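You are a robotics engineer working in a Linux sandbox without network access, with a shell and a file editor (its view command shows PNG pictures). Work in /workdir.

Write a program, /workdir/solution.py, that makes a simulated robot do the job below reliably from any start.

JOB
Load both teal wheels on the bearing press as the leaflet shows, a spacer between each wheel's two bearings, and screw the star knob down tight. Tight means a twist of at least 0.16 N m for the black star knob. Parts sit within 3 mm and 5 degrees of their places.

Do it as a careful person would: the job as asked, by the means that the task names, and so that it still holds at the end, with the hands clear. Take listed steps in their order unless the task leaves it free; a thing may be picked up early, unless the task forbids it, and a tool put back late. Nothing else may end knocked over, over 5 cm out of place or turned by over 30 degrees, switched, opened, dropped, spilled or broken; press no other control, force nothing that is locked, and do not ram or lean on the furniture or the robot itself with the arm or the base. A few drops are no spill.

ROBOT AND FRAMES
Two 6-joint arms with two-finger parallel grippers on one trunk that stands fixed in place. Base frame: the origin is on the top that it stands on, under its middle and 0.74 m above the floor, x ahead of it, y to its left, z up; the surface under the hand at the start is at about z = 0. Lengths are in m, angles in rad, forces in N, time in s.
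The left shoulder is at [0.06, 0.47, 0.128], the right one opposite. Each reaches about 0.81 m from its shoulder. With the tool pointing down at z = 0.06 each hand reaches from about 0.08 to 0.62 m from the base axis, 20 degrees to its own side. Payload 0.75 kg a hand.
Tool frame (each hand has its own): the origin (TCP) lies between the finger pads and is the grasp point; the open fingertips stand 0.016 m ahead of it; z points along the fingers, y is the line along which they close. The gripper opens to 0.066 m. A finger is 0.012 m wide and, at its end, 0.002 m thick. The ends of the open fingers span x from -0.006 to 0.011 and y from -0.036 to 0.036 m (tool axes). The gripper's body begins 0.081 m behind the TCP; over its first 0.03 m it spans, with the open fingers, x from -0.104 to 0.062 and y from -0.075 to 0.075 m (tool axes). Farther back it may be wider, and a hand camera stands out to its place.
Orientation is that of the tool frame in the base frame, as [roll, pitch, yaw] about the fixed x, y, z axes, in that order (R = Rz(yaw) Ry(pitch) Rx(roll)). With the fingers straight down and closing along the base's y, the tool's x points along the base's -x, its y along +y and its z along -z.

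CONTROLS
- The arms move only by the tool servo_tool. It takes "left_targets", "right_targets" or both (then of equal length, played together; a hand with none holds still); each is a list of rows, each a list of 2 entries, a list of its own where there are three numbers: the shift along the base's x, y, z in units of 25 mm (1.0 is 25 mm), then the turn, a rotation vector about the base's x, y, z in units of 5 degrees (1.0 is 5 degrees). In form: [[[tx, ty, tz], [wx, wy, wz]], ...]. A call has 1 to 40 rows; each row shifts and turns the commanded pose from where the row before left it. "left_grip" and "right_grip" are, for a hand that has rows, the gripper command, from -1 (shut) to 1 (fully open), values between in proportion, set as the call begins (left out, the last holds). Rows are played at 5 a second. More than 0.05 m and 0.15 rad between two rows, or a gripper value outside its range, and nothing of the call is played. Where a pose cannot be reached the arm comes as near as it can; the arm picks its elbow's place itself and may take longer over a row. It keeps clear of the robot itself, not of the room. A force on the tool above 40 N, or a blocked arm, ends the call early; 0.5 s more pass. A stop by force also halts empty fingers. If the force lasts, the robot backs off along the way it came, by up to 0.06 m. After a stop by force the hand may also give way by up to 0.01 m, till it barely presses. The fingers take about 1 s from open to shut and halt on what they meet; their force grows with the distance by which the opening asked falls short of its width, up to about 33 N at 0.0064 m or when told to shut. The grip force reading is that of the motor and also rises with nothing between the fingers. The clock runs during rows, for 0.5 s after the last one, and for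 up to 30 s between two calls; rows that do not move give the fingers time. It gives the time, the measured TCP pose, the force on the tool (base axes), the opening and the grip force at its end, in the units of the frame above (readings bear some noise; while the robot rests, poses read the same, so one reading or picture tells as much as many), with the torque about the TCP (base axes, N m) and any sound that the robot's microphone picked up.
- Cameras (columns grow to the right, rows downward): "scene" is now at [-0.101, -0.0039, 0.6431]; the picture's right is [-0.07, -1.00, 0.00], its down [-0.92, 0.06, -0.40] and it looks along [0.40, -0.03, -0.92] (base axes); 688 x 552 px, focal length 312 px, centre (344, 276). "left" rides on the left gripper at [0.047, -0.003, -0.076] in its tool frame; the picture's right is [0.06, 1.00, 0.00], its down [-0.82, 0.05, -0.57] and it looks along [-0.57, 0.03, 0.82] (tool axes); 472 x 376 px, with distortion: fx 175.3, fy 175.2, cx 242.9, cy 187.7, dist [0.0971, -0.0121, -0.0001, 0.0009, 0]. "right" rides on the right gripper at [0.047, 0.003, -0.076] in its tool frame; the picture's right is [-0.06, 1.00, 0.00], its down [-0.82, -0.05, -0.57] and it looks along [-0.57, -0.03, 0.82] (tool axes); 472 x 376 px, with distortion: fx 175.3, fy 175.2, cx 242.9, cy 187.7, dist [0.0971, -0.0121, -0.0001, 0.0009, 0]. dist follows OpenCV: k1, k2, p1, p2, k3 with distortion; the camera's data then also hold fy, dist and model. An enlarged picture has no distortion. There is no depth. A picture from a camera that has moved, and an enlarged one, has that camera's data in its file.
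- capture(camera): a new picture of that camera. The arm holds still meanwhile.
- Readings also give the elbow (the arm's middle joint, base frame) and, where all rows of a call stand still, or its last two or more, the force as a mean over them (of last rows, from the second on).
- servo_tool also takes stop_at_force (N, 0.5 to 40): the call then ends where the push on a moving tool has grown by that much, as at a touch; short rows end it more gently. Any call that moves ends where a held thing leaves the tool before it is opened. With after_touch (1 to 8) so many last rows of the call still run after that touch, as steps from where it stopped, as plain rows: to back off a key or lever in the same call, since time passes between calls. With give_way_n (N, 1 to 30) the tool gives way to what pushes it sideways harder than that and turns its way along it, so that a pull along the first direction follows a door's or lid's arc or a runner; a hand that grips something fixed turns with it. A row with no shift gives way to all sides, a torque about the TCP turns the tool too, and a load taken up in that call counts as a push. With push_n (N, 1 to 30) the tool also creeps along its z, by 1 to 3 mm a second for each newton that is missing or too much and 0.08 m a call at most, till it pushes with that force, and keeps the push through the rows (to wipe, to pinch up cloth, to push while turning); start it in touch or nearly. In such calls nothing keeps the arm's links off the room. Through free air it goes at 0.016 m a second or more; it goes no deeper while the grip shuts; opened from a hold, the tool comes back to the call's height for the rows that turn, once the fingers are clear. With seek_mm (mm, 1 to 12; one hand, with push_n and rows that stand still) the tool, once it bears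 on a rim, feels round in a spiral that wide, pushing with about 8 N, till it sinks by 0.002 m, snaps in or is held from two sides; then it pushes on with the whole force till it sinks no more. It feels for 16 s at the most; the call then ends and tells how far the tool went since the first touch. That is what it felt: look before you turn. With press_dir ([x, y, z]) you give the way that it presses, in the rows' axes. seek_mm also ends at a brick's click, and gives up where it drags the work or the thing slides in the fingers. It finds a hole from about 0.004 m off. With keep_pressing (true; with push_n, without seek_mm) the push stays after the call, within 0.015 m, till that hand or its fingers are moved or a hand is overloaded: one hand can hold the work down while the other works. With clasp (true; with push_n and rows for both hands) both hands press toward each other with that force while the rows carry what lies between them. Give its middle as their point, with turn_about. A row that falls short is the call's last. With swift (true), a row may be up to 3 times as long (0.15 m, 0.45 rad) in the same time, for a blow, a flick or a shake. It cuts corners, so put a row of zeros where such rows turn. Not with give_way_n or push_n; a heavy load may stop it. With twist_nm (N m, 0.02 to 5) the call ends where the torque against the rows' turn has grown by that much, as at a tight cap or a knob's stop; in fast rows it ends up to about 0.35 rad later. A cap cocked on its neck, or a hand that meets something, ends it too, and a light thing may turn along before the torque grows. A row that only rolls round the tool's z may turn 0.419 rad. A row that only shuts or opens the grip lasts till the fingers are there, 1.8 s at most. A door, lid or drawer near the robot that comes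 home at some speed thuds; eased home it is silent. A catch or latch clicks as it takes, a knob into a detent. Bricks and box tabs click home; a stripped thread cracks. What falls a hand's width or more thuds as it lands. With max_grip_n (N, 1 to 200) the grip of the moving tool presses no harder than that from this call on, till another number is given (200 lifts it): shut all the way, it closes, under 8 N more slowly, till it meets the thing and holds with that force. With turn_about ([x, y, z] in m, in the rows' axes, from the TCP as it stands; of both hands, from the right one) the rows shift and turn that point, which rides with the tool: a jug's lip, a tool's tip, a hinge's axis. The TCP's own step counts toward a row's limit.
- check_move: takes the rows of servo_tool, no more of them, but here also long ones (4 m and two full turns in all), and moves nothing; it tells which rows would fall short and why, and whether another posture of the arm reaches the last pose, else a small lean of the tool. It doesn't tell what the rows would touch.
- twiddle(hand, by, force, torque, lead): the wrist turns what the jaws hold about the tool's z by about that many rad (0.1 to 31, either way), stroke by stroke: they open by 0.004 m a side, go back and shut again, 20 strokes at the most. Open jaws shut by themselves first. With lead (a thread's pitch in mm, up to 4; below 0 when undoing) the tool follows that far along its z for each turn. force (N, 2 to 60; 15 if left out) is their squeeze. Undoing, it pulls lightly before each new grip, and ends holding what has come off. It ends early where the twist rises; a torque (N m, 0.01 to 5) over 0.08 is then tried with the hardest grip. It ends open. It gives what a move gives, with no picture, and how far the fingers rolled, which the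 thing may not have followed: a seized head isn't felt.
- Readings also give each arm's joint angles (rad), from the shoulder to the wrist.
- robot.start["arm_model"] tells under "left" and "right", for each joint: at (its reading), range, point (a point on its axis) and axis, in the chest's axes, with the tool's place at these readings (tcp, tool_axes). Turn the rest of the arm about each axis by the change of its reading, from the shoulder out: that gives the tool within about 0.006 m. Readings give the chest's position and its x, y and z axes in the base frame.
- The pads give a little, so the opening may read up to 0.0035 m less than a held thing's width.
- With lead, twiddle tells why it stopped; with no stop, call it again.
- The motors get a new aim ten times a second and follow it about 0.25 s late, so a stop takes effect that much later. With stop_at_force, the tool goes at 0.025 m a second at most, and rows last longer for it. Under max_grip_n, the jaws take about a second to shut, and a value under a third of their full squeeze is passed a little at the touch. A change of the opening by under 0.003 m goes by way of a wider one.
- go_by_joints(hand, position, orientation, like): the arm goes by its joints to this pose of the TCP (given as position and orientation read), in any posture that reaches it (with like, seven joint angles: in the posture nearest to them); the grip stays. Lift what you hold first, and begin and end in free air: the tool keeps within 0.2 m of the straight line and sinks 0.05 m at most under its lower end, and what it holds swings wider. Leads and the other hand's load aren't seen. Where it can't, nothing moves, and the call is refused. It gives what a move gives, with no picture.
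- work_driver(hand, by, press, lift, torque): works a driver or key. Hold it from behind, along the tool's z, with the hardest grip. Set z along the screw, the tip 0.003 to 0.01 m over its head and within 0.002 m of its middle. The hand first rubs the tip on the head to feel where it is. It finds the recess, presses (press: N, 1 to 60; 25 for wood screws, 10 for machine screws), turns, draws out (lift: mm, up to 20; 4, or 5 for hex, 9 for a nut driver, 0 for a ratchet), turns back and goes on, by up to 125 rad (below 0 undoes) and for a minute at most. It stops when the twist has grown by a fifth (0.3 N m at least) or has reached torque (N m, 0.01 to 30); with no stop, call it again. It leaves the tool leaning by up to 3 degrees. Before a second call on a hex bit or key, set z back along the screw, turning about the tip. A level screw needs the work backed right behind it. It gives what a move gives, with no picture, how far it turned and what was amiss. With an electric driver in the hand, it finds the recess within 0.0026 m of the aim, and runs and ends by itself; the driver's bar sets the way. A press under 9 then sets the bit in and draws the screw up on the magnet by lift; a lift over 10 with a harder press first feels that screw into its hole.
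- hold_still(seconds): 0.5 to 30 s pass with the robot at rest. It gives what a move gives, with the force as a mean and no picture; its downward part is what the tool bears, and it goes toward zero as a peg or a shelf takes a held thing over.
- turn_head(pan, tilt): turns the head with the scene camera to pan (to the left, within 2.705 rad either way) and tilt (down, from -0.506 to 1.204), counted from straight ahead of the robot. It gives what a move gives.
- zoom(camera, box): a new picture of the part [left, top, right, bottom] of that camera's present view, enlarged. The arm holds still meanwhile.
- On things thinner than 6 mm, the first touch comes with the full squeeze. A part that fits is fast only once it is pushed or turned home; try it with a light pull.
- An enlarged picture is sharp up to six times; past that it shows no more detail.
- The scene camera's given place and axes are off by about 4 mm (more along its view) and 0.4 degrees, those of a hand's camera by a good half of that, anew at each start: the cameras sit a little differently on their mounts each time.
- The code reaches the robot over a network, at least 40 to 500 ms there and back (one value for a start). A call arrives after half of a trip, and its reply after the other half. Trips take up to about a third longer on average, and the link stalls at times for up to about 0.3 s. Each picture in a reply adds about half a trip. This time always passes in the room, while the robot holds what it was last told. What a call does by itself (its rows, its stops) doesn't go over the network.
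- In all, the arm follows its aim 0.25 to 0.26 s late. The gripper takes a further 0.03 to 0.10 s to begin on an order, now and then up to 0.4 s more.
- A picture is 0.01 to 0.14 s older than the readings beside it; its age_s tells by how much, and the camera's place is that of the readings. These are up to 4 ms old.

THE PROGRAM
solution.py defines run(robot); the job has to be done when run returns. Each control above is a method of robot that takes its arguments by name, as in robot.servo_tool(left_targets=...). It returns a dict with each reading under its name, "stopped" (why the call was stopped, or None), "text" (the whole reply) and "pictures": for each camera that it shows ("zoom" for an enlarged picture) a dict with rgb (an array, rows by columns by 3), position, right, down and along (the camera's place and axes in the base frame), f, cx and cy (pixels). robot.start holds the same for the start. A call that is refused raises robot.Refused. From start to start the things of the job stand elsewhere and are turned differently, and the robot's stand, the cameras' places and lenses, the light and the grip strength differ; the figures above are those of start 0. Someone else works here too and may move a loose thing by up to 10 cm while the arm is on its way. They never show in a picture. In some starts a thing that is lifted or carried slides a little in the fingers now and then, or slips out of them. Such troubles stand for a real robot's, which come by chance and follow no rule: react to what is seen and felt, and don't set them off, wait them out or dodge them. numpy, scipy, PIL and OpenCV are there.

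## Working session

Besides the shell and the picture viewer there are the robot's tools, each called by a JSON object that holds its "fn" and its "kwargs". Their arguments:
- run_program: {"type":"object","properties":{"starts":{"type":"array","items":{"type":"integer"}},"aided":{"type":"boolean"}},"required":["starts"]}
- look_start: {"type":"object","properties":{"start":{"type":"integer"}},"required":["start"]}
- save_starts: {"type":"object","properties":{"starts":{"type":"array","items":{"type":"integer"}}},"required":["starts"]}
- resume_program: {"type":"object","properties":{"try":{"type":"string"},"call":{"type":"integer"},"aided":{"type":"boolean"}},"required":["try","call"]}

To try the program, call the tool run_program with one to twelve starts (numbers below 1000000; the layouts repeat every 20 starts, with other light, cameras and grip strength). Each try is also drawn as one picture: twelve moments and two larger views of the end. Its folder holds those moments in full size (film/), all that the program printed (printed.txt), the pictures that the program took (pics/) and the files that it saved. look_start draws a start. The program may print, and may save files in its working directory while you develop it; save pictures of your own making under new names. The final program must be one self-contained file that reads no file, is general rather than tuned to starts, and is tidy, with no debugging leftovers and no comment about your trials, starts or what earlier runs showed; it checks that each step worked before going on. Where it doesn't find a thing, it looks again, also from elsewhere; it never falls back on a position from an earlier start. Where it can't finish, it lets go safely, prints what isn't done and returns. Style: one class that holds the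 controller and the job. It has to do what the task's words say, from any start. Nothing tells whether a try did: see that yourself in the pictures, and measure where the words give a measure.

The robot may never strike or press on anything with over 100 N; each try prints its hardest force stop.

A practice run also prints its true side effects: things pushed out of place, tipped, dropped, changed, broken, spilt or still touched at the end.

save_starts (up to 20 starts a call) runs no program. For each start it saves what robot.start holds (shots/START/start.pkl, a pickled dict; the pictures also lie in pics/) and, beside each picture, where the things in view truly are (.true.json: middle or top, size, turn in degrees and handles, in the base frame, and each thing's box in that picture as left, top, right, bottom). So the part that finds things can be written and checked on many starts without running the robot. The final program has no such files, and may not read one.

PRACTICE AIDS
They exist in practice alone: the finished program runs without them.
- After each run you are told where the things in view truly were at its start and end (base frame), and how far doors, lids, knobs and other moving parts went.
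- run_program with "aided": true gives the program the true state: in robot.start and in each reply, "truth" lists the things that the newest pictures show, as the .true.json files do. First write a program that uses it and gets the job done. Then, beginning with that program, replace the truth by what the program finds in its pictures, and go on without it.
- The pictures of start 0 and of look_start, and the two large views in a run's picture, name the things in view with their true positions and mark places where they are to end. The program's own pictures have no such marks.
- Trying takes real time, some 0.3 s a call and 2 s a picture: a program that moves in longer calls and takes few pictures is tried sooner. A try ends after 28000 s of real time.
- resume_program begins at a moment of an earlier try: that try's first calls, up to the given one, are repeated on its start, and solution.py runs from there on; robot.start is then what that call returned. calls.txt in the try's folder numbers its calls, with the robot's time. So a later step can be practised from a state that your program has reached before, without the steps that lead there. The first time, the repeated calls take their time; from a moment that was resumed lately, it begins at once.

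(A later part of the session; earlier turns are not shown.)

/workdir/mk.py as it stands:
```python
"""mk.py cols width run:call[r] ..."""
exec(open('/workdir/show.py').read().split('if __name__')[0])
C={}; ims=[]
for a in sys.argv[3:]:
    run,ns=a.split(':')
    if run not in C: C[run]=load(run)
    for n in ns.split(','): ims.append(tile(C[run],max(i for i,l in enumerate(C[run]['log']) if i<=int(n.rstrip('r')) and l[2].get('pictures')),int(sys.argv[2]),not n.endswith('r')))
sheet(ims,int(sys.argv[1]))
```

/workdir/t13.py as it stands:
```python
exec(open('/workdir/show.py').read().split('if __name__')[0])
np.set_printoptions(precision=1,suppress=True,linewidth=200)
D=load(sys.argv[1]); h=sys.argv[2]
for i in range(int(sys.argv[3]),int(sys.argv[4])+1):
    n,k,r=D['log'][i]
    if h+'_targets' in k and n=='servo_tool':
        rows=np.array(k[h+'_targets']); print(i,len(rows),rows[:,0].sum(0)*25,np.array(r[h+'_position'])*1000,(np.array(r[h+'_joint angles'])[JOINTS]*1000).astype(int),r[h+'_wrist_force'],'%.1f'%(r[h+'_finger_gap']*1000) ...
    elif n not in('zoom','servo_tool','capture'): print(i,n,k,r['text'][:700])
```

```bash
cd /workdir && grep -v '^ *$' runs/039_start212/printed.txt | grep -v '   tip \[' | cut -c1-200 | sed -n '/--- knob/,$p' | head -90;  echo; grep -v '^ *$' runs/039_start216/printed.txt | cut -c1-200 | sed -n '/--- knob/,$p' | head -120
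```

```text
[410 658s] --- knob right [ 269.38 -314.72   32.  ] tilt [-1.2   0.01]
[415 667s]   examine knob [ 266.38 -308.58   36.01] tilt [ 2.91 -2.97] 0.71
[416 667s]   az 330 False
[425 685s]   down [-0.66 -0.38  0.79]
[428 689s] held [ 2.15  0.22 -0.67] [ 1.38 -2.62] 35.5
  [442] STOP servo_tool stopped in row 5 (right hand): it sank and bears again, or is held fro
[442 721s] seek [ 3.9 -0.6 -5. ] sunk -0.7 found at [  2.94   2.4  -16.7 ]
[452 752s]   examine knob [242.49   1.65 144.38] tilt [1.24 0.72] 0.64
[452 752s] knob on rod [ 7.92 -4.37 20.62] 0.64
[452 752s]   end/face 0.079335816 0.14853999
[457 770s] stroke 4.17 [ 0.71 -0.05 -1.18] [-1.2, -1.8, 2.9] 0.04 34.3
[463 794s] stroke 4.18 [-0.59  0.35 -1.15] [-0.5, -2.9, -0.2] 0.05 34.5
[468 816s] stroke 4.17 [ 0.41  0.15 -3.62] [4.2, 10.8, 9.1] 0.09 35.7
[473 839s] stroke 4.18 [ 1.61 -0.55 -2.19] [3.3, 5.1, 5.3] 0.04 34.0
[479 863s] stroke 4.18 [ 1.01 -0.35 -3.75] [3.1, 3.7, 3.9] 0.04 35.1
[486 890s] stroke 4.18 [ 0.61  0.05 -1.12] [4.3, 9.6, 8.8] 0.07 35.8
[491 912s] stroke 4.17 [ 1.11  0.05 -1.79] [3.8, 6.9, 6.9] 0.1 34.4
  [497] STOP servo_tool stopped in row 28 (right hand): the torque grew by the amount asked; t
[498 935s]   twist 0.17 0.473 free [0.04, 0.05, 0.09, 0.04, 0.04, 0.07, 0.1]
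[499 936s]   twist 0.28 0.482 free [0.04, 0.05, 0.09, 0.04, 0.04, 0.07, 0.1]
[500 937s]   twist 0.32 0.506 free [0.04, 0.05, 0.09, 0.04, 0.04, 0.07, 0.1]
[507 952s]   examine knob [229.99  21.62 146.61] tilt [-41.58  27.01] 0.38
[507 952s] knob on rod [-4.58 15.6  22.85] 0.38
Step 11: the knob is tight, but hasn't come down to its place.
[507 952s] TROUBLE the knob is tight, but hasn't come down to its place
[515 959s] survey [242.2    1.77  42.5 ] 
[519 972s]   examine knob [242.47  23.61 133.85] tilt [-28.56  24.45] 0.29
[519 972s] knob on rod [ 7.9  17.59 10.1 ] 0.29
[524 982s]   examine knob [223.07 -21.1   40.69] tilt [22.5  14.59] 0.31
[525 982s]   examine knob [249.3   20.89  42.69] tilt [24.28 24.25] 0.37
[526 982s]   examine knob [265.3  -10.76  39.74] tilt [-2.83  0.28] 0.30
[527 982s]   examine knob [285.99 -41.8    5.06] tilt [ 21.18 -14.03] 0.26
[528 982s]   examine knob [290.22 -13.22  25.14] tilt [0.47 3.79] 0.21
[532 996s]   examine knob [170.94 -59.58 114.35] tilt [-0.47  0.63] 0.13
[533 996s]   examine knob [218.01  72.26 120.97] tilt [ 0.04 -4.69] 0.17
[534 996s]   examine knob [244.47   0.45 138.5 ] tilt [-1.91 -1.16] 0.70
[535 996s]   examine knob [235.66  20.13  96.22] tilt [-0.3 -2.3] 0.28
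[540 1012s]   examine knob [268.9   -4.1    6.82] tilt [-2.97 -3.11] 0.34
[541 1012s]   examine knob [222.09  -8.22  37.65] tilt [14.09 22.5 ] 0.32
[542 1012s]   examine knob [267.25  21.94  58.75] tilt [-2.57 -1.95] 0.25
[582 1091s]   examine knob [215.84 357.48  49.15] tilt [-0.09 -4.07] 0.12
[595 1112s]   examine knob [ 200.94 -358.21   17.39] tilt [2.65 1.83] 0.15
[600 1120s]   examine knob [335.1  354.02  33.14] tilt [0.14 0.1 ] 0.12
[609 1131s]   examine knob [202.15 471.3   28.1 ] tilt [-0.96 -0.59] 0.17
[615 1141s]   examine knob [120.58 439.3   40.92] tilt [-0.14 -2.57] 0.15
[616 1141s]   examine knob [115.   426.1   31.54] tilt [-39.09  39.88] 0.50
[616 1141s] FOUND {'kind': 'knob', 'place': array([0.12, 0.43, 0.03]), 'axes': array([[ 0.42,  0.6 , -0.68],
       [ 0.12,  0.71,  0.7 ],
       [ 0.9 , -0.37,  0.22]])}
Step 11: no knob is in reach.
[616 1141s] TROUBLE no knob is in reach
[626 1154s] survey [242.19   1.68  42.5 ] 
[630 1163s]   examine knob [224.11 -31.42  36.03] tilt [ 4.46 11.66] 0.37
[631 1163s]   examine knob [229.35   5.29  36.46] tilt [-1.91  3.48] 0.36
[632 1163s]   examine knob [305.41  86.18  13.65] tilt [-0.92  1.27] 0.17
[633 1163s]   examine knob [276.5  -45.08  23.37] tilt [ 11.14 -19.41] 0.20
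[634 1163s]   examine knob [253.04  17.79  35.56] tilt [-7.44  3.37] 0.41
[638 1174s]   examine knob [281.24  78.75 109.93] tilt [ 1.37 -0.36] 0.14
[639 1174s]   examine knob [263.03  -9.91 116.74] tilt [-0.92 -3.76] 0.23
[644 1187s]   examine knob [212.92 -12.36  44.11] tilt [-1.07  1.05] 0.24
[645 1187s]   examine knob [259.85 -26.65  31.85] tilt [ 24.91 -15.72] 0.39
[646 1187s]   examine knob [251.02  19.98  47.19] tilt [1.43 1.6 ] 0.23
[693 1280s]   examine knob [196.06 363.23  28.69] tilt [0.57 1.1 ] 0.14
[706 1300s]   examine knob [ 340.09 -358.07   30.89] tilt [1.39 0.63] 0.13
[716 1316s]   examine knob [135.7  448.04  49.77] tilt [-0.1   0.99] 0.18
[717 1316s]   examine knob [114.31 432.    26.58] tilt [-44.64  30.24] 0.25
[718 1316s]   examine knob [112.81 441.47  -7.33] tilt [ 0.13 -0.43] 0.11
[719 1316s]   examine knob [ 82.45 422.94   2.41] tilt [-0.16 -2.01] 0.15
[726 1332s]   examine knob [ 205.71 -481.72   17.28] tilt [-0.82 -0.28] 0.13
[732 1342s]   examine knob [  63.03 -357.82   22.33] tilt [ 0.6  -0.48] 0.13
[733 1342s]   examine knob [ 114.51 -441.09   33.32] tilt [0.8  1.75] 0.16
Step 11: a knob is nowhere to be seen.
[743 1360s] TROUBLE a knob is nowhere to be seen
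[751 1362s] survey [242.05   1.61  42.5 ] 
[755 1371s]   examine knob [223.02 -20.78  37.62] tilt [21.61 13.82] 0.36
[756 1371s]   examine knob [251.05  19.07  41.31] tilt [-14.22  -7.72] 0.42
[757 1371s]   examine knob [267.25 -11.73  31.64] tilt [-2.25  0.42] 0.23
[758 1371s]   examine knob [278.71 -30.54  28.16] tilt [3.32 2.01] 0.25
[759 1371s]   examine knob [248.81  20.08  50.93] tilt [-4.1   0.24] 0.31
[763 1381s]   examine knob [172.69 -59.96 112.19] tilt [5.22 0.97] 0.15
[764 1381s]   examine knob [219.48  75.05 127.16] tilt [-3.2   3.39] 0.14
[765 1381s]   examine knob [244.24   0.37 138.59] tilt [-1.99 -1.56] 0.68
[770 1396s]   examine knob [270.29  -2.68   6.53] tilt [3.75 4.55] 0.32
[771 1396s]   examine knob [214.72  -7.07  27.42] tilt [3.87 0.42] 0.34
[772 1396s]   examine knob [267.75  25.    51.08] tilt [28.98 30.61] 0.34
[773 1396s]   examine knob [230.07  43.11   8.3 ] tilt [0.08 2.53] 0.20
[813 1479s]   examine knob [220.6  356.47  46.65] tilt [-0.17  0.88] 0.12
[826 1501s]   examine knob [ 202.41 -357.43   15.72] tilt [ 2.38 -0.2 ] 0.14
[831 1509s]   examine knob [335.33 355.15  28.67] tilt [ 0.24 -0.28] 0.10
[840 1521s]   examine knob [202.32 472.91  22.21] tilt [3.75 1.11] 0.19

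[382 633s] --- knob right [ 290.06 -302.93   32.  ] tilt [-2.04  0.44]
[387 642s]   examine knob [ 282.83 -285.98   35.24] tilt [-3.15  0.99] 0.75
[388 642s]   az 327 False
[393 652s]   down [ 0.81 -0.12 -0.5 ]
[396 656s] held [-0.56  0.35 -0.52] [-3.26 -1.27] 35.3
[401 666s]   tip [ 0.6 -0.2] 0.45
Step 11: the knob doesn't show where it should be.
[406 674s] TROUBLE the knob doesn't show where it should be
[415 680s] survey [255.   21.   42.5] kn[32 24]
[419 696s]   tip [ 0.8 -0.1] 0.52
Step 11: the knob doesn't show where it should be.
[424 704s] TROUBLE the knob doesn't show where it should be
[433 710s] survey [255.   22.   42.5] kn[32 24]
[434 710s] SET DOWN [ 210. -360.   28.] lean -3
  [438] STOP servo_tool stopped in row 11 (right hand): the force on the tool changed by as mu
[440 733s] --- knob right [ 210. -360.   28.] tilt [0. 0.]
[444 738s]   examine knob [ 199.17 -358.14   29.89] tilt [-2.63  3.18] 0.67
[445 738s]   az 350 False
[455 755s]   down [0.37 0.35 0.54]
[458 760s] held [-0.27  0.08  0.7 ] [-0.78 -0.25] 35.0
[463 770s]   tip [ 0.8 -0.2] 0.48
Step 11: the knob doesn't show where it should be.
[468 778s] TROUBLE the knob doesn't show where it should be
[476 783s] survey [255.   22.   42.5] kn[31 24]
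[480 798s]   tip [0.8 0. ] 0.49
Step 11: the knob doesn't show where it should be.
[485 807s] TROUBLE the knob doesn't show where it should be
[493 812s] survey [255.   22.   42.5] kn[30 24]
[497 828s]   tip [1.1 0.1] 0.49
Step 11: the knob doesn't show where it should be.
[502 837s] TROUBLE the knob doesn't show where it should be
[511 843s] survey [255.   22.   42.5] kn[31 25]
[512 843s] SET DOWN [ 235. -360.   28.] lean -1
  [516] STOP servo_tool stopped in row 12 (right hand): the force on the tool changed by as mu
[518 867s] --- knob right [ 235. -360.   28.] tilt [-0.  0.]
[522 872s]   examine knob [ 219.34 -358.77   29.71] tilt [-2.32  2.8 ] 0.72
[529 885s]   examine knob [ 219.18 -359.34   29.94] tilt [-3.95  2.45] 0.64
[530 885s]   az 290 False
[537 898s]   down [-0.84  0.39  0.31]
[540 902s] held [ 0.51  0.38 -1.37] [-3.55 -3.03] 34.1
[547 917s]   tip [1. 0.] 0.47
  [557] STOP servo_tool stopped in row 5 (right hand): it sank and bears again, or is held fro
[557 941s] seek [ 0.8  2.3 -3.7] sunk -0.3 found at [  1.78  -1.39 -16.34]
[567 971s]   examine knob [248.82  33.98 146.37] tilt [0.86 1.88] 0.65
[567 971s] knob on rod [ 1.47  2.34 17.04] 0.65
[567 971s]   end/face 0.024705276 0.20720917
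[571 987s] stroke 4.17 [ 5.28 -4.38  1.33] [8.5, 14.3, 4.3] 0.1 35.1
[578 1016s] stroke 4.17 [ 8.68 -8.78  4.16] [4.9, 2.8, 6.1] 0.1 35.5
  [586] STOP servo_tool stopped in row 29 (right hand): the held thing left the tool; the comm
[587 1045s]   twist 0.01 1.433 free [0.1, 0.1]
[588 1046s]   twist 0.03 1.465 free [0.1, 0.1]
[589 1047s]   twist 0.03 1.495 free [0.1, 0.1]
[590 1048s]   twist 0.05 1.526 free [0.1, 0.1]
[591 1049s]   twist 0.02 1.557 free [0.1, 0.1]
[592 1050s]   twist 0.05 1.589 free [0.1, 0.1]
[593 1051s]   twist 0.03 1.620 free [0.1, 0.1]
[594 1052s]   twist 0.01 1.646 free [0.1, 0.1]
[595 1053s]   twist 0.0 1.676 free [0.1, 0.1]
[596 1054s]   twist -0.01 1.704 free [0.1, 0.1]
[597 1055s]   twist 0.06 1.732 free [0.1, 0.1]
[598 1056s]   twist 0.0 1.762 free [0.1, 0.1]
[599 1058s]   twist 0.06 1.793 free [0.1, 0.1]
[600 1058s]   twist 0.05 1.828 free [0.1, 0.1]
[601 1060s]   twist 0.05 1.858 free [0.1, 0.1]
[602 1061s]   twist 0.02 1.887 free [0.1, 0.1]
[603 1062s]   twist 0.0 1.918 free [0.1, 0.1]
[604 1063s]   twist 0.05 1.947 free [0.1, 0.1]
[605 1064s]   twist 0.04 1.976 free [0.1, 0.1]
[606 1065s]   twist 0.06 2.006 free [0.1, 0.1]
[607 1066s]   twist 0.02 2.036 free [0.1, 0.1]
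[608 1067s]   twist 0.05 2.065 free [0.1, 0.1]
[609 1068s]   twist 0.03 2.098 free [0.1, 0.1]
[610 1069s]   twist 0.08 2.124 free [0.1, 0.1]
[611 1070s]   twist 0.06 2.158 free [0.1, 0.1]
[612 1071s]   twist 0.0 2.190 free [0.1, 0.1]
[613 1072s]   twist 0.05 2.217 free [0.1, 0.1]
[614 1073s]   twist 0.0 2.247 free [0.1, 0.1]
[615 1074s]   twist 0.01 2.282 free [0.1, 0.1]
[616 1075s]   twist 0.03 2.310 free [0.1, 0.1]
[617 1076s]   twist 0.03 2.343 free [0.1, 0.1]
[618 1077s]   twist 0.02 2.369 free [0.1, 0.1]
[619 1078s]   twist 0.04 2.401 free [0.1, 0.1]
[620 1079s]   twist 0.04 2.428 free [0.1, 0.1]
[621 1080s]   twist 0.03 2.457 free [0.1, 0.1]
[622 1081s]   twist 0.04 2.489 free [0.1, 0.1]
[623 1082s]   twist 0.0 2.519 free [0.1, 0.1]
[624 1083s]   twist 0.03 2.546 free [0.1, 0.1]
[625 1084s]   twist 0.03 2.581 free [0.1, 0.1]
[626 1085s]   twist 0.02 2.612 free [0.1, 0.1]
[627 1086s]   twist 0.03 2.640 free [0.1, 0.1]
[628 1087s]   twist 0.06 2.670 free [0.1, 0.1]
[629 1088s]   twist 0.01 2.701 free [0.1, 0.1]
[630 1089s]   twist 0.03 2.729 free [0.1, 0.1]
[631 1090s]   twist 0.02 2.757 free [0.1, 0.1]
[632 1091s]   twist 0.02 2.788 free [0.1, 0.1]
[633 1092s]   twist 0.04 2.821 free [0.1, 0.1]
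[634 1093s]   twist 0.02 2.849 free [0.1, 0.1]
[635 1094s]   twist 0.0 2.878 free [0.1, 0.1]
[636 1095s]   twist 0.05 2.910 free [0.1, 0.1]
[637 1096s]   twist 0.02 2.943 free [0.1, 0.1]
[638 1097s]   twist 0.0 2.975 free [0.1, 0.1]
[638 1097s] stroke 4.63 [-0.92 -0.48  9.89] [-5.4, -12.2, -3.5] 0.0 0.0
[645 1126s] stroke 4.16 [10.28  0.82  0.31] [15.0, 26.5, 2.5] 0.26 28.8
[651 1156s] stroke 4.16 [ 21.58 -11.78   2.04] [7.6, 0.4, 0.9] 0.08 34.1
[657 1182s] stroke 4.17 [13.58 -8.98  2.47] [7.1, 4.6, 2.4] 0.1 34.3
[663 1207s] stroke 4.17 [11.38 -6.48  1.1 ] [9.2, 13.4, 4.0] 0.05 33.9
[668 1231s] stroke 4.17 [10.28 -6.98  0.63] [6.0, 6.0, -0.4] 0.04 34.1
[675 1259s] stroke 4.18 [ 8.78 -3.78 -1.94] [10.3, 16.6, 3.7] 0.07 34.1
  [680] STOP servo_tool stopped in row 20 (right hand): the torque grew by the amount asked; t
[681 1279s]   twist 0.11 -0.245 free [0.1, 0.1, 0.26, 0.08, 0.1, 0.05, 0.04, 0.07]
[682 1280s]   twist 0.25 -0.232 free [0.1, 0.1, 0.26, 0.08, 0.1, 0.05, 0.04, 0.07]
[683 1281s]   twist 0.2 -0.212 free [0.1, 0.1, 0.26, 0.08, 0.1, 0.05, 0.04, 0.07]
[684 1282s]   twist 0.25 -0.174 free [0.1, 0.1, 0.26, 0.08, 0.1, 0.05, 0.04, 0.07]
[685 1284s]   twist 0.26 -0.153 free [0.1, 0.1, 0.26, 0.08, 0.1, 0.05, 0.04, 0.07]
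[686 1285s]   twist 0.29 -0.125 free [0.1, 0.1, 0.26, 0.08, 0.1, 0.05, 0.04, 0.07]
[687 1286s]   twist 0.33 -0.092 free [0.1, 0.1, 0.26, 0.08, 0.1, 0.05, 0.04, 0.07]
[688 1287s]   twist 0.38 -0.061 free [0.1, 0.1, 0.26, 0.08, 0.1, 0.05, 0.04, 0.07]
Step 11: a pose is out of the arm's reach.
[689 1289s] TROUBLE a pose is out of the arm's reach
Step 11: a pose is out of the arm's reach.
```

```bash
cd /workdir && python3 mk.py 4 340 039_start216:387,396,401,404,406,406r,424,468,547,551,553,567 
```

```text
(no output)
```

View /workdir/m.png

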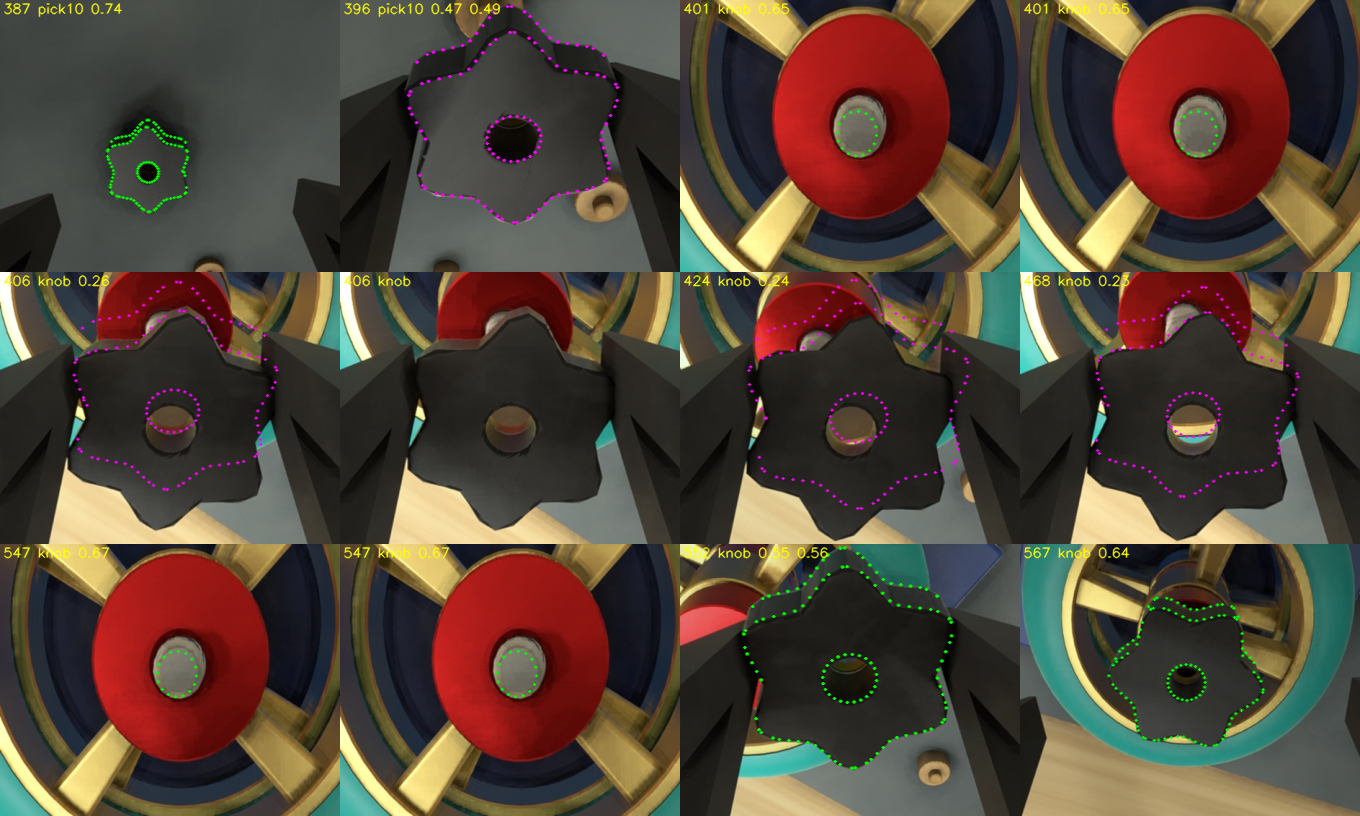

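```bash
cd /workdir && python3 t13.py 039_start216 right 397 408 2>&1 | cut -c1-200; echo; python3 t13.py 039_start216 right 541 580 2>&1 | cut -c1-200; grep -E 'rod \[|right rod|left rod' runs/039_start216/printed.txt | head -3;  grep -v '^ *$' runs/039_start216/printed.txt | cut -c1-200 | sed -n '1,/--- knob/p' | tail -32
```

```text
397 7 [  0.   -0.  116.8] [ 280.1 -286.4  199.8] [  654  -213  1901    58  1485 -1918] [0.9, 1.0, -4.7] 35.3 
398 13 [-56.5 296.7 -30.9] [225.1  10.4 170.7] [ 1222   555   953    45  1634 -2627] [-4.5, -11.0, -3.7] 35.0 
399 8 [-5.2 -1.8 -6.2] [220.5   8.7 166.7] [ 1229   515  1035    47  1566 -2625] [0.7, 1.8, 3.3] 35.0 
400 8 [-1.1 -0.   5.4] [220.2   9.2 174.2] [ 1230   504  1028    45  1567 -2632] [-1.1, -0.6, 3.6] 35.0 
402 8 [ 27.6  22.9 -15.3] [240.1  28.9 148.6] [ 1206   674   822    51  1658 -2649] [-4.1, -8.3, 3.0] 34.2 
403 7 [7.3 3.  9.5] [240.4  38.9 150.8] [ 1211   667   826    52  1606 -2658] [-0.3, 6.3, -0.7] 33.9 
404 7 [ 7.  -7.   7.3] [262.5  28.3 156.5] [ 1169   656   826    40  1616 -2667] [4.6, 10.0, -1.0] 33.9 
405 7 [-15.1   3.6   1.6] [247.4  32.1 157.6] [ 1196   653   827    45  1623 -2660] [4.2, 9.2, -1.4] 33.9 
407 4 [-0.  -0.  42.4] [247.5  31.7 215.1] [ 1196   696   555    47  1827 -2649] [-5.5, -12.9, -6.2] 33.9 
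408 19 [  80.5 -473.7   53. ] [ 327.4 -439.5  272. ] [  361  -527  1990  -346  1356 -2164] [4.9, 1.5, 2.2] 33.9 

541 8 [  0.    0.  120.4] [ 215.4 -359.9  199.3] [  562  -541  2169    52  1541 -1363] [0.2, 0.7, -4.4] 34.1 
542 6 [ 32.6 124.5  24.2] [ 249.6 -237.2  225. ] [  850  -199  1801    58  1536 -1363] [-4.3, -4.8, -3.9] 34.1 
543 13 [-0.1 -0.1 -0. ] [ 250.  -235.4  225.3] [  852  -190  1792    59  1539 -2621] [-3.6, -4.4, -3.3] 34.1 
544 10 [-26.1 244.8 -51.7] [224.    8.6 171.1] [ 1222   550   962    47  1635 -2630] [-3.8, -10.1, -4.1] 34.1 
545 8 [-5.2 -1.8 -7.1] [220.7   8.2 167.3] [ 1229   513  1035    44  1567 -2627] [0.1, -2.1, 0.2] 34.1 
546 8 [-2.2 -0.2  4. ] [218.4   7.9 170.3] [ 1232   501  1045    45  1559 -2625] [1.6, 2.9, 3.9] 34.1 
548 8 [ 28.5  23.5 -13.4] [236.1  32.7 149.4] [ 1213   667   833    56  1639 -2655] [-3.6, -1.7, 0.0] 34.0 
549 7 [10.9 -1.3  7.9] [236.8  38.5 149.6] [ 1216   667   831    54  1609 -2662] [0.6, 13.4, 0.9] 34.0 
550 7 [10.2 -7.1  7.7] [236.9  37.6 152.2] [ 1216   663   829    54  1614 -2663] [-0.9, 15.4, -2.0] 34.0 
551 8 [10.1 -6.2  5.1] [278.2  17.8 160.9] [ 1141   648   827    24  1630 -2655] [5.9, 11.9, 0.6] 34.0 
553 8 [-31.3  13.3  -3.4] [247.8  31.1 158.8] [ 1197   648   834    42  1620 -2658] [3.2, 7.3, -0.7] 34.0 
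554 7 [-0.5 -0.  -0.8] [246.4  31.  156.8] [ 1197   649   838    49  1620 -2656] [2.2, 7.1, -0.9] 34.0 
556 7 [ -0.   -0.  -13.6] [246.4  31.  153.5] [ 1197   630   883    49  1580 -2656] [5.7, 11.4, 8.1] 34.0 
557 5 [0 0 0] [247.2  33.3 149.8] [ 1197   621   911    47  1539 -2656] [4.2, 9.9, 7.9] 34.3 stopped in row 5 (righ
558 40 [ 0.1 -0.1 -0.9] [248.2  33.6 149.6] [1189  651  859   66 1587 1920] [5.7, 11.5, 7.4] 33.8 
559 6 [-0.1  0.  -0.1] [247.9  33.3 149.3] [1190  634  890   65 1559 2560] [-2.7, -6.2, -7.1] 33.8 
560 5 [0. 0. 0.] [247.7  33.1 147.1] [1190  634  897   65 1553 2569] [3.0, 9.1, 3.1] 66.1 
561 4 [-0.  -0.  52.9] [247.8  32.5 206. ] [1190  670  635   65 1766 2581] [-5.1, -13.9, -5.5] 66.1 
562 40 [-0.   0.1  0. ] [248.1  35.2 192.8] [ 1203   696   632    35  1765 -2012] [0.8, 4.2, -1.9] 66.1 
563 3 [-0. -0.  0.] [247.2  36.1 194.5] [ 1203   695   628    40  1765 -2304] [0.6, 2.3, -3.0] 66.1 
564 3 [  5.4  -0.7 -24.4] [251.4  34.2 183.6] [ 1196   726   607    35  1787 -2299] [-0.2, -2.7, 1.2] 66.1 
565 7 [-5.2 -1.   2.1] [249.3  33.6 169.9] [ 1197   707   689    38  1733 -2302] [3.7, 11.5, 1.5] 66.1 
566 7 [-2.  -2.   9.4] [247.8  31.7 178.8] [ 1197   672   723    42  1712 -2300] [5.1, 12.8, 1.2] 66.1 
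568 8 [  6.4   3.1 -13. ] [252.   32.6 180.4] [ 1201   689   686    16  1731 -1609] [-3.9, -11.1, -3.9] 66.1 
569 8 [ -5.2  -0.8 -14.3] [248.3  32.8 150.6] [ 1206   663   833    17  1614 -1609] [3.8, 10.5, -1.1] 66.1 
570 5 [0. 0. 0.] [247.3  33.4 152.6] [ 1208   658   836    17  1611 -1609] [-0.8, -0.1, -3.8] 35.3 
571 37 [ 0.  -0.1 -0.8] [254.1  29.6 153. ] [1178  726  714   61 1728 2560] [8.5, 14.3, 4.3] 35.1 
572 5 [0. 0. 0.] [247.6  32.4 153.7] [1189  724  714   66 1728 2564] [0.5, 2.0, -2.7] 66.0 
573 37 [ 5.3  1.3 -9.2] [250.4  32.7 141.3] [ 1197   684   827    30  1618 -1634] [3.2, 11.0, 0.5] 66.0 
574 7 [-5.  -0.5  9.9] [247.5  32.1 151.4] [ 1201   658   840    35  1613 -1639] [3.5, 6.7, -0.8] 66.0 
575 7 [ 0.8  1.1 -0.3] [249.2  32.5 151.5] [ 1196   658   841    42  1607 -1639] [5.7, 14.8, 2.5] 66.0 
576 7 [-0.2  0.9 -0.4] [249.5  34.3 151.5] [ 1196   667   824    44  1614 -1641] [6.1, 15.6, 2.3] 66.0 
577 5 [0. 0. 0.] [247.9  30.8 150.5] [ 1196   660   841    45  1618 -1632] [4.0, 8.1, 1.1] 35.5 
578 37 [ 0.  -0.1 -0.8] [257.5  25.2 155. ] [1166  733  693   70 1761 2539] [4.9, 2.8, 6.1] 35.5 
579 5 [0. 0. 0.] [246.7  34.7 154.8] [1187  733  695   82 1735 2550] [3.7, 10.0, 3.1] 65.7 
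580 37 [ 4.6  0.5 -8.4] [249.6  34.2 144.3] [ 1196   688   812    42  1628 -1644] [-1.5, -1.0, -3.4] 65.7 
[21 39s] left rod [246.13  29.14 129.54] [ 0.33 -0.77  0.  ]
[30 58s] right rod [245.84  32.34 129.33] [-2.87 -1.76  0.  ]
[567 971s] knob on rod [ 1.47  2.34 17.04] 0.65
[298 504s] entered 13.5 aim [-0.24 -0.66]
[299 506s] release at 1.1 0
[304 513s]   tip [ 1.1 -1.5] 0.69
[305 513s] on rod wheel [-0.22 -0.02 -0.09] 0.99 ray -0.6
[305 513s] --- bearing right [ 213.  -109.2   29. ] tilt [0. 0.]
[309 520s]   examine bearing [ 200.05 -100.82   30.1 ] tilt [0.68 0.86] 1.00
[310 520s]   az 38 False
[317 531s]   down [0.33 0.32 0.58]
[320 535s] held [-0.6  -0.04  0.31] [-0.01 -0.09] 20.8
[324 541s]   tip [ 0.7 -0.7] 0.66
[326 544s]   tip [-0.3  0.6] 0.38 off part [  0.09   1.   -14.05]
[327 547s] entered 12.1 aim [-0.24 -0.66]
[328 548s] release at 9.6 0
[333 555s]   tip [ 0.8 -1.1] 0.65
[334 555s] on rod bearing [-0.54 -0.49  6.38] 0.81 ray 4.4
[343 572s]   tip [ 0.6 -1.2] 0.68
[344 572s] on rod bearing [-0.85 -0.8   1.4 ] 0.80 ray -2.0
[344 572s] --- drift left [432.77  94.91  26.  ] tilt [-3.58  0.27]
[349 584s]   examine drift [419.67 100.62  27.42] tilt [-6.28  1.18] 0.80
[350 584s]   az -17 False
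[355 592s]   down [-0.71  0.57  1.03]
[358 596s] held [ 0.28 -0.    0.9 ] [0.87 1.12] 28.5
[362 603s]   tip [-1.3 -1.2] 0.69
[366 610s]   tip [0.7 0.6] 0.48 off part [  0.42   0.19 -22.45]
[368 612s]   tip [ 0.4 -0.1] 0.40 off part [  0.77   0.33 -21.7 ]
[371 617s]   tip [0.2 0.6] 0.53 off part [  0.78   0.43 -21.45]
[374 622s]   tip [0.  0.3] 0.66 off part [  0.39  -0.23 -21.94]
[375 625s] entered 12.1 aim [-0.27  0.64]
[376 626s] release at 4.1 0
[381 633s]   tip [-2.1 -2.1] 0.76
[382 633s] on rod drift [-1.01  0.57  1.33] 0.70 ray -1.7
[382 633s] --- knob right [ 290.06 -302.93   32.  ] tilt [-2.04  0.44]
```

```bash
cd /workdir && python3 t13.py 039_start213 right 46 72 2>&1 | cut -c1-200; grep -v '^ *$' runs/039_start213/printed.txt | cut -c1-200 | sed -n '12,60p'; python3 mk.py 4 340 039_start213:46,50,53,55,57,60,64,68,70,72,126,130,132,138,140,147
```

```text
47 8 [ -0.    0.  121.8] [ 189.8 -211.4  199.8] [ 1321  -445  2166  -353  1115 -2286] [0.3, 0.9, -5.9] 21.0 
48 7 [ 30.4 171.1  -0.1] [219.  -44.2 203.2] [ 1339    59  1667  -342  1025 -2358] [-1.1, -7.0, -3.2] 21.0 
49 8 [ -2.2   0.8 -43.3] [218.8 -38.9 163.7] [ 1344   112  1726  -368   941 -2320] [-0.2, 0.6, 3.7] 21.0 
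51 8 [ 18.1  19.1 -12.5] [236.2 -19.3 150.3] [ 1312   195  1660  -356   911 -2349] [0.2, 0.0, 2.0] 21.0 
53 8 [ 0.2 -0.   1.2] [236.9 -18.5 152.4] [ 1311   195  1651  -353   916 -2353] [0.3, 0.7, 2.7] 21.0 
54 8 [-0.2 -0.5 -0. ] [236.5 -19.7 153.3] [ 1311   192  1655  -353   918 -2354] [0.3, 1.1, 3.3] 21.0 
56 11 [  0.   -0.  -21.6] [238.4 -15.7 145.1] [ 1314   199  1686  -389   853 -2323] [0.2, 1.4, 17.5] 21.0 
58 4 [-0.  -0.  54.9] [236.5 -20.4 169. ] [ 1312   195  1588  -337  1012 -2393] [0.3, 0.9, -5.7] 21.0 
59 3 [-18.3 -17.4  23.4] [217.9 -32.5 198.7] [ 1347    94  1637  -344  1018 -2356] [2.5, 9.4, 0.6] 21.0 
60 8 [ -2.2   0.8 -43.2] [215.3 -35.5 165.6] [ 1353   117  1714  -367   948 -2323] [-0.8, -0.6, 2.9] 21.0 
62 8 [ 21.4  16.5 -13.5] [238.1 -20.2 152.3] [ 1306   190  1660  -351   909 -2361] [0.9, -1.7, 1.8] 21.0 
63 8 [-0.7  0.6  0.1] [237.5 -19.  153.4] [ 1311   194  1653  -358   916 -2354] [0.7, 0.9, 2.0] 21.0 
65 8 [-0.3 -0.2 -0.6] [238.1 -19.9 153. ] [ 1307   190  1658  -354   913 -2354] [0.8, 0.8, 4.4] 21.0 
66 8 [-0.7  0.4 -0.4] [237.3 -19.  151.5] [ 1311   195  1658  -358   909 -2356] [0.0, 2.1, 3.7] 21.0 
68 8 [-0.2 -0.2  0.6] [236.2 -19.2 152.1] [ 1311   192  1658  -349   911 -2363] [1.1, 1.4, 3.2] 21.0 
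69 8 [ 0.5 -0.   0.2] [237.  -19.8 151.3] [ 1311   195  1658  -356   913 -2353] [-0.2, -1.0, 3.3] 21.0 
71 10 [  0.   -0.  -20.3] [239.3 -19.8 140.2] [ 1309   201  1693  -380   864 -2325] [-0.9, -2.3, 14.5] 21.0 
[30 66s] --- bearing right [ 203.4 -211.8   29. ] tilt [0. 0.]
[34 76s]   examine bearing [ 193.84 -203.51   30.37] tilt [0.87 0.64] 1.00
[35 76s]   az 32 False
[43 93s]   down [ 0.59  0.89 -0.81]
[46 97s] held [-1.01  0.02 -1.06] [-0.04 -0.2 ] 21.0
[50 105s]   tip [-2.   2.1] 0.69
[52 108s]   tip [ 1.5 -0.8] 0.23 off part [  1.88  -1.16 -13.06]
[55 114s]   tip [ 1.3 -1. ] 0.25 off part [  1.52  -1.04 -15.96]
[56 117s] entered -1.1 aim [-0.26 -0.65]
[57 117s]   tip [0.5 0.1] 0.14 off part [ 0.5  0.1 -7. ]
[61 124s]   tip [0.4 0.2] 0.72
[64 129s]   tip [ 1.3 -1.3] 0.26 off part [  0.91  -2.07 -15.87]
[67 134s]   tip [ 1.  -1.2] 0.25 off part [  1.06  -2.   -14.1 ]
[70 140s]   tip [ 0.3 -1. ] 0.29 off part [  0.46  -1.2  -13.72]
[71 144s] entered 4.1 aim [-0.21 -0.52]
Step 1: the bearing doesn't show where it should be.
[72 144s] TROUBLE the bearing doesn't show where it should be
[81 150s] survey [247.  -21.   42.5] wh[ 328 -232] wh[330 190] dr[371 100] dr[ 125 -149] be[205 169] be[ 204 -151] be[205 109] sp[205 229] sp[ 203 -271] kn[ 279 -343]
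[84 167s]   tip [ 1.5 -0.6] 0.73
Step 1: the bearing doesn't show where it should be.
[89 178s] TROUBLE the bearing doesn't show where it should be
[98 184s] survey [247.  -21.   42.5] wh[ 328 -232] wh[330 190] dr[371 100] dr[ 125 -149] be[205 169] be[ 204 -151] be[205 109] sp[ 203 -271] sp[205 229] kn[ 279 -343]
[100 184s] SET DOWN [ 110. -270.    7.] lean 27
  [103] STOP servo_tool stopped in row 14 (right hand): the force on the tool changed by as mu
[105 210s] --- bearing right [ 110. -270.    7.] tilt [0. 0.]
[109 216s]   examine bearing [ 106.68 -266.1     5.16] tilt [1.92 0.6 ] 1.00
[110 216s]   az 362 False
[118 232s]   down [0.12 1.19 0.81]
[121 237s] held [-1.43 -0.06  0.53] [ 0.24 -0.08] 20.7
[126 248s]   tip [0.  0.8] 0.66
[128 251s]   tip [ 1. -1.] 0.23 off part [  0.59  -1.3  -15.97]
[130 254s]   tip [ 0.7 -1.8] 0.21 off part [  1.14  -1.77 -13.91]
[131 258s] entered -0.6 aim [-0.21 -0.52]
[132 258s]   tip [0.4 0.8] 0.07 off part [ 0.4  0.8 -7. ]
[136 264s]   tip [ 0.4 -0.3] 0.66
[138 267s]   tip [ 0.9 -0.7] 0.27 off part [  0.47  -0.77 -12.99]
[139 270s] entered 1.8 aim [-0.17 -0.41]
[140 270s]   tip [-0.3  0. ] 0.51 off part [-0.3  0.  -7. ]
[144 277s]   tip [-0.2  0.3] 0.64
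[147 282s]   tip [ 0.6 -1.7] 0.19 off part [  1.13  -1.97 -15.94]
[148 286s] entered 0.6 aim [-0.26 -0.33]
[149 286s]   tip [ 0.3 -0.3] 0.14 off part [ 0.3 -0.3 -7. ]
[153 292s]   tip [-0.1 -0.4] 0.65
[156 298s]   tip [ 0.1 -0.4] 0.23 off part [-0.12 -0.71 -7.76]
[157 301s] entered 1.9 aim [-0.2  -0.27]
[158 301s]   tip [ 0.  -3.5] 0.13 off part [ 0.  -3.5 -7. ]
Step 1: the bearing didn't go on the rod.
[158 301s] TROUBLE the bearing didn't go on the rod
[167 307s] survey [247.  -21.   42.5] wh[ 328 -232] wh[330 190] dr[371 100] dr[ 125 -149] be[205 169] be[ 204 -151] be[205 109] sp[ 203 -271] sp[206 230] kn[ 279 -343]
```

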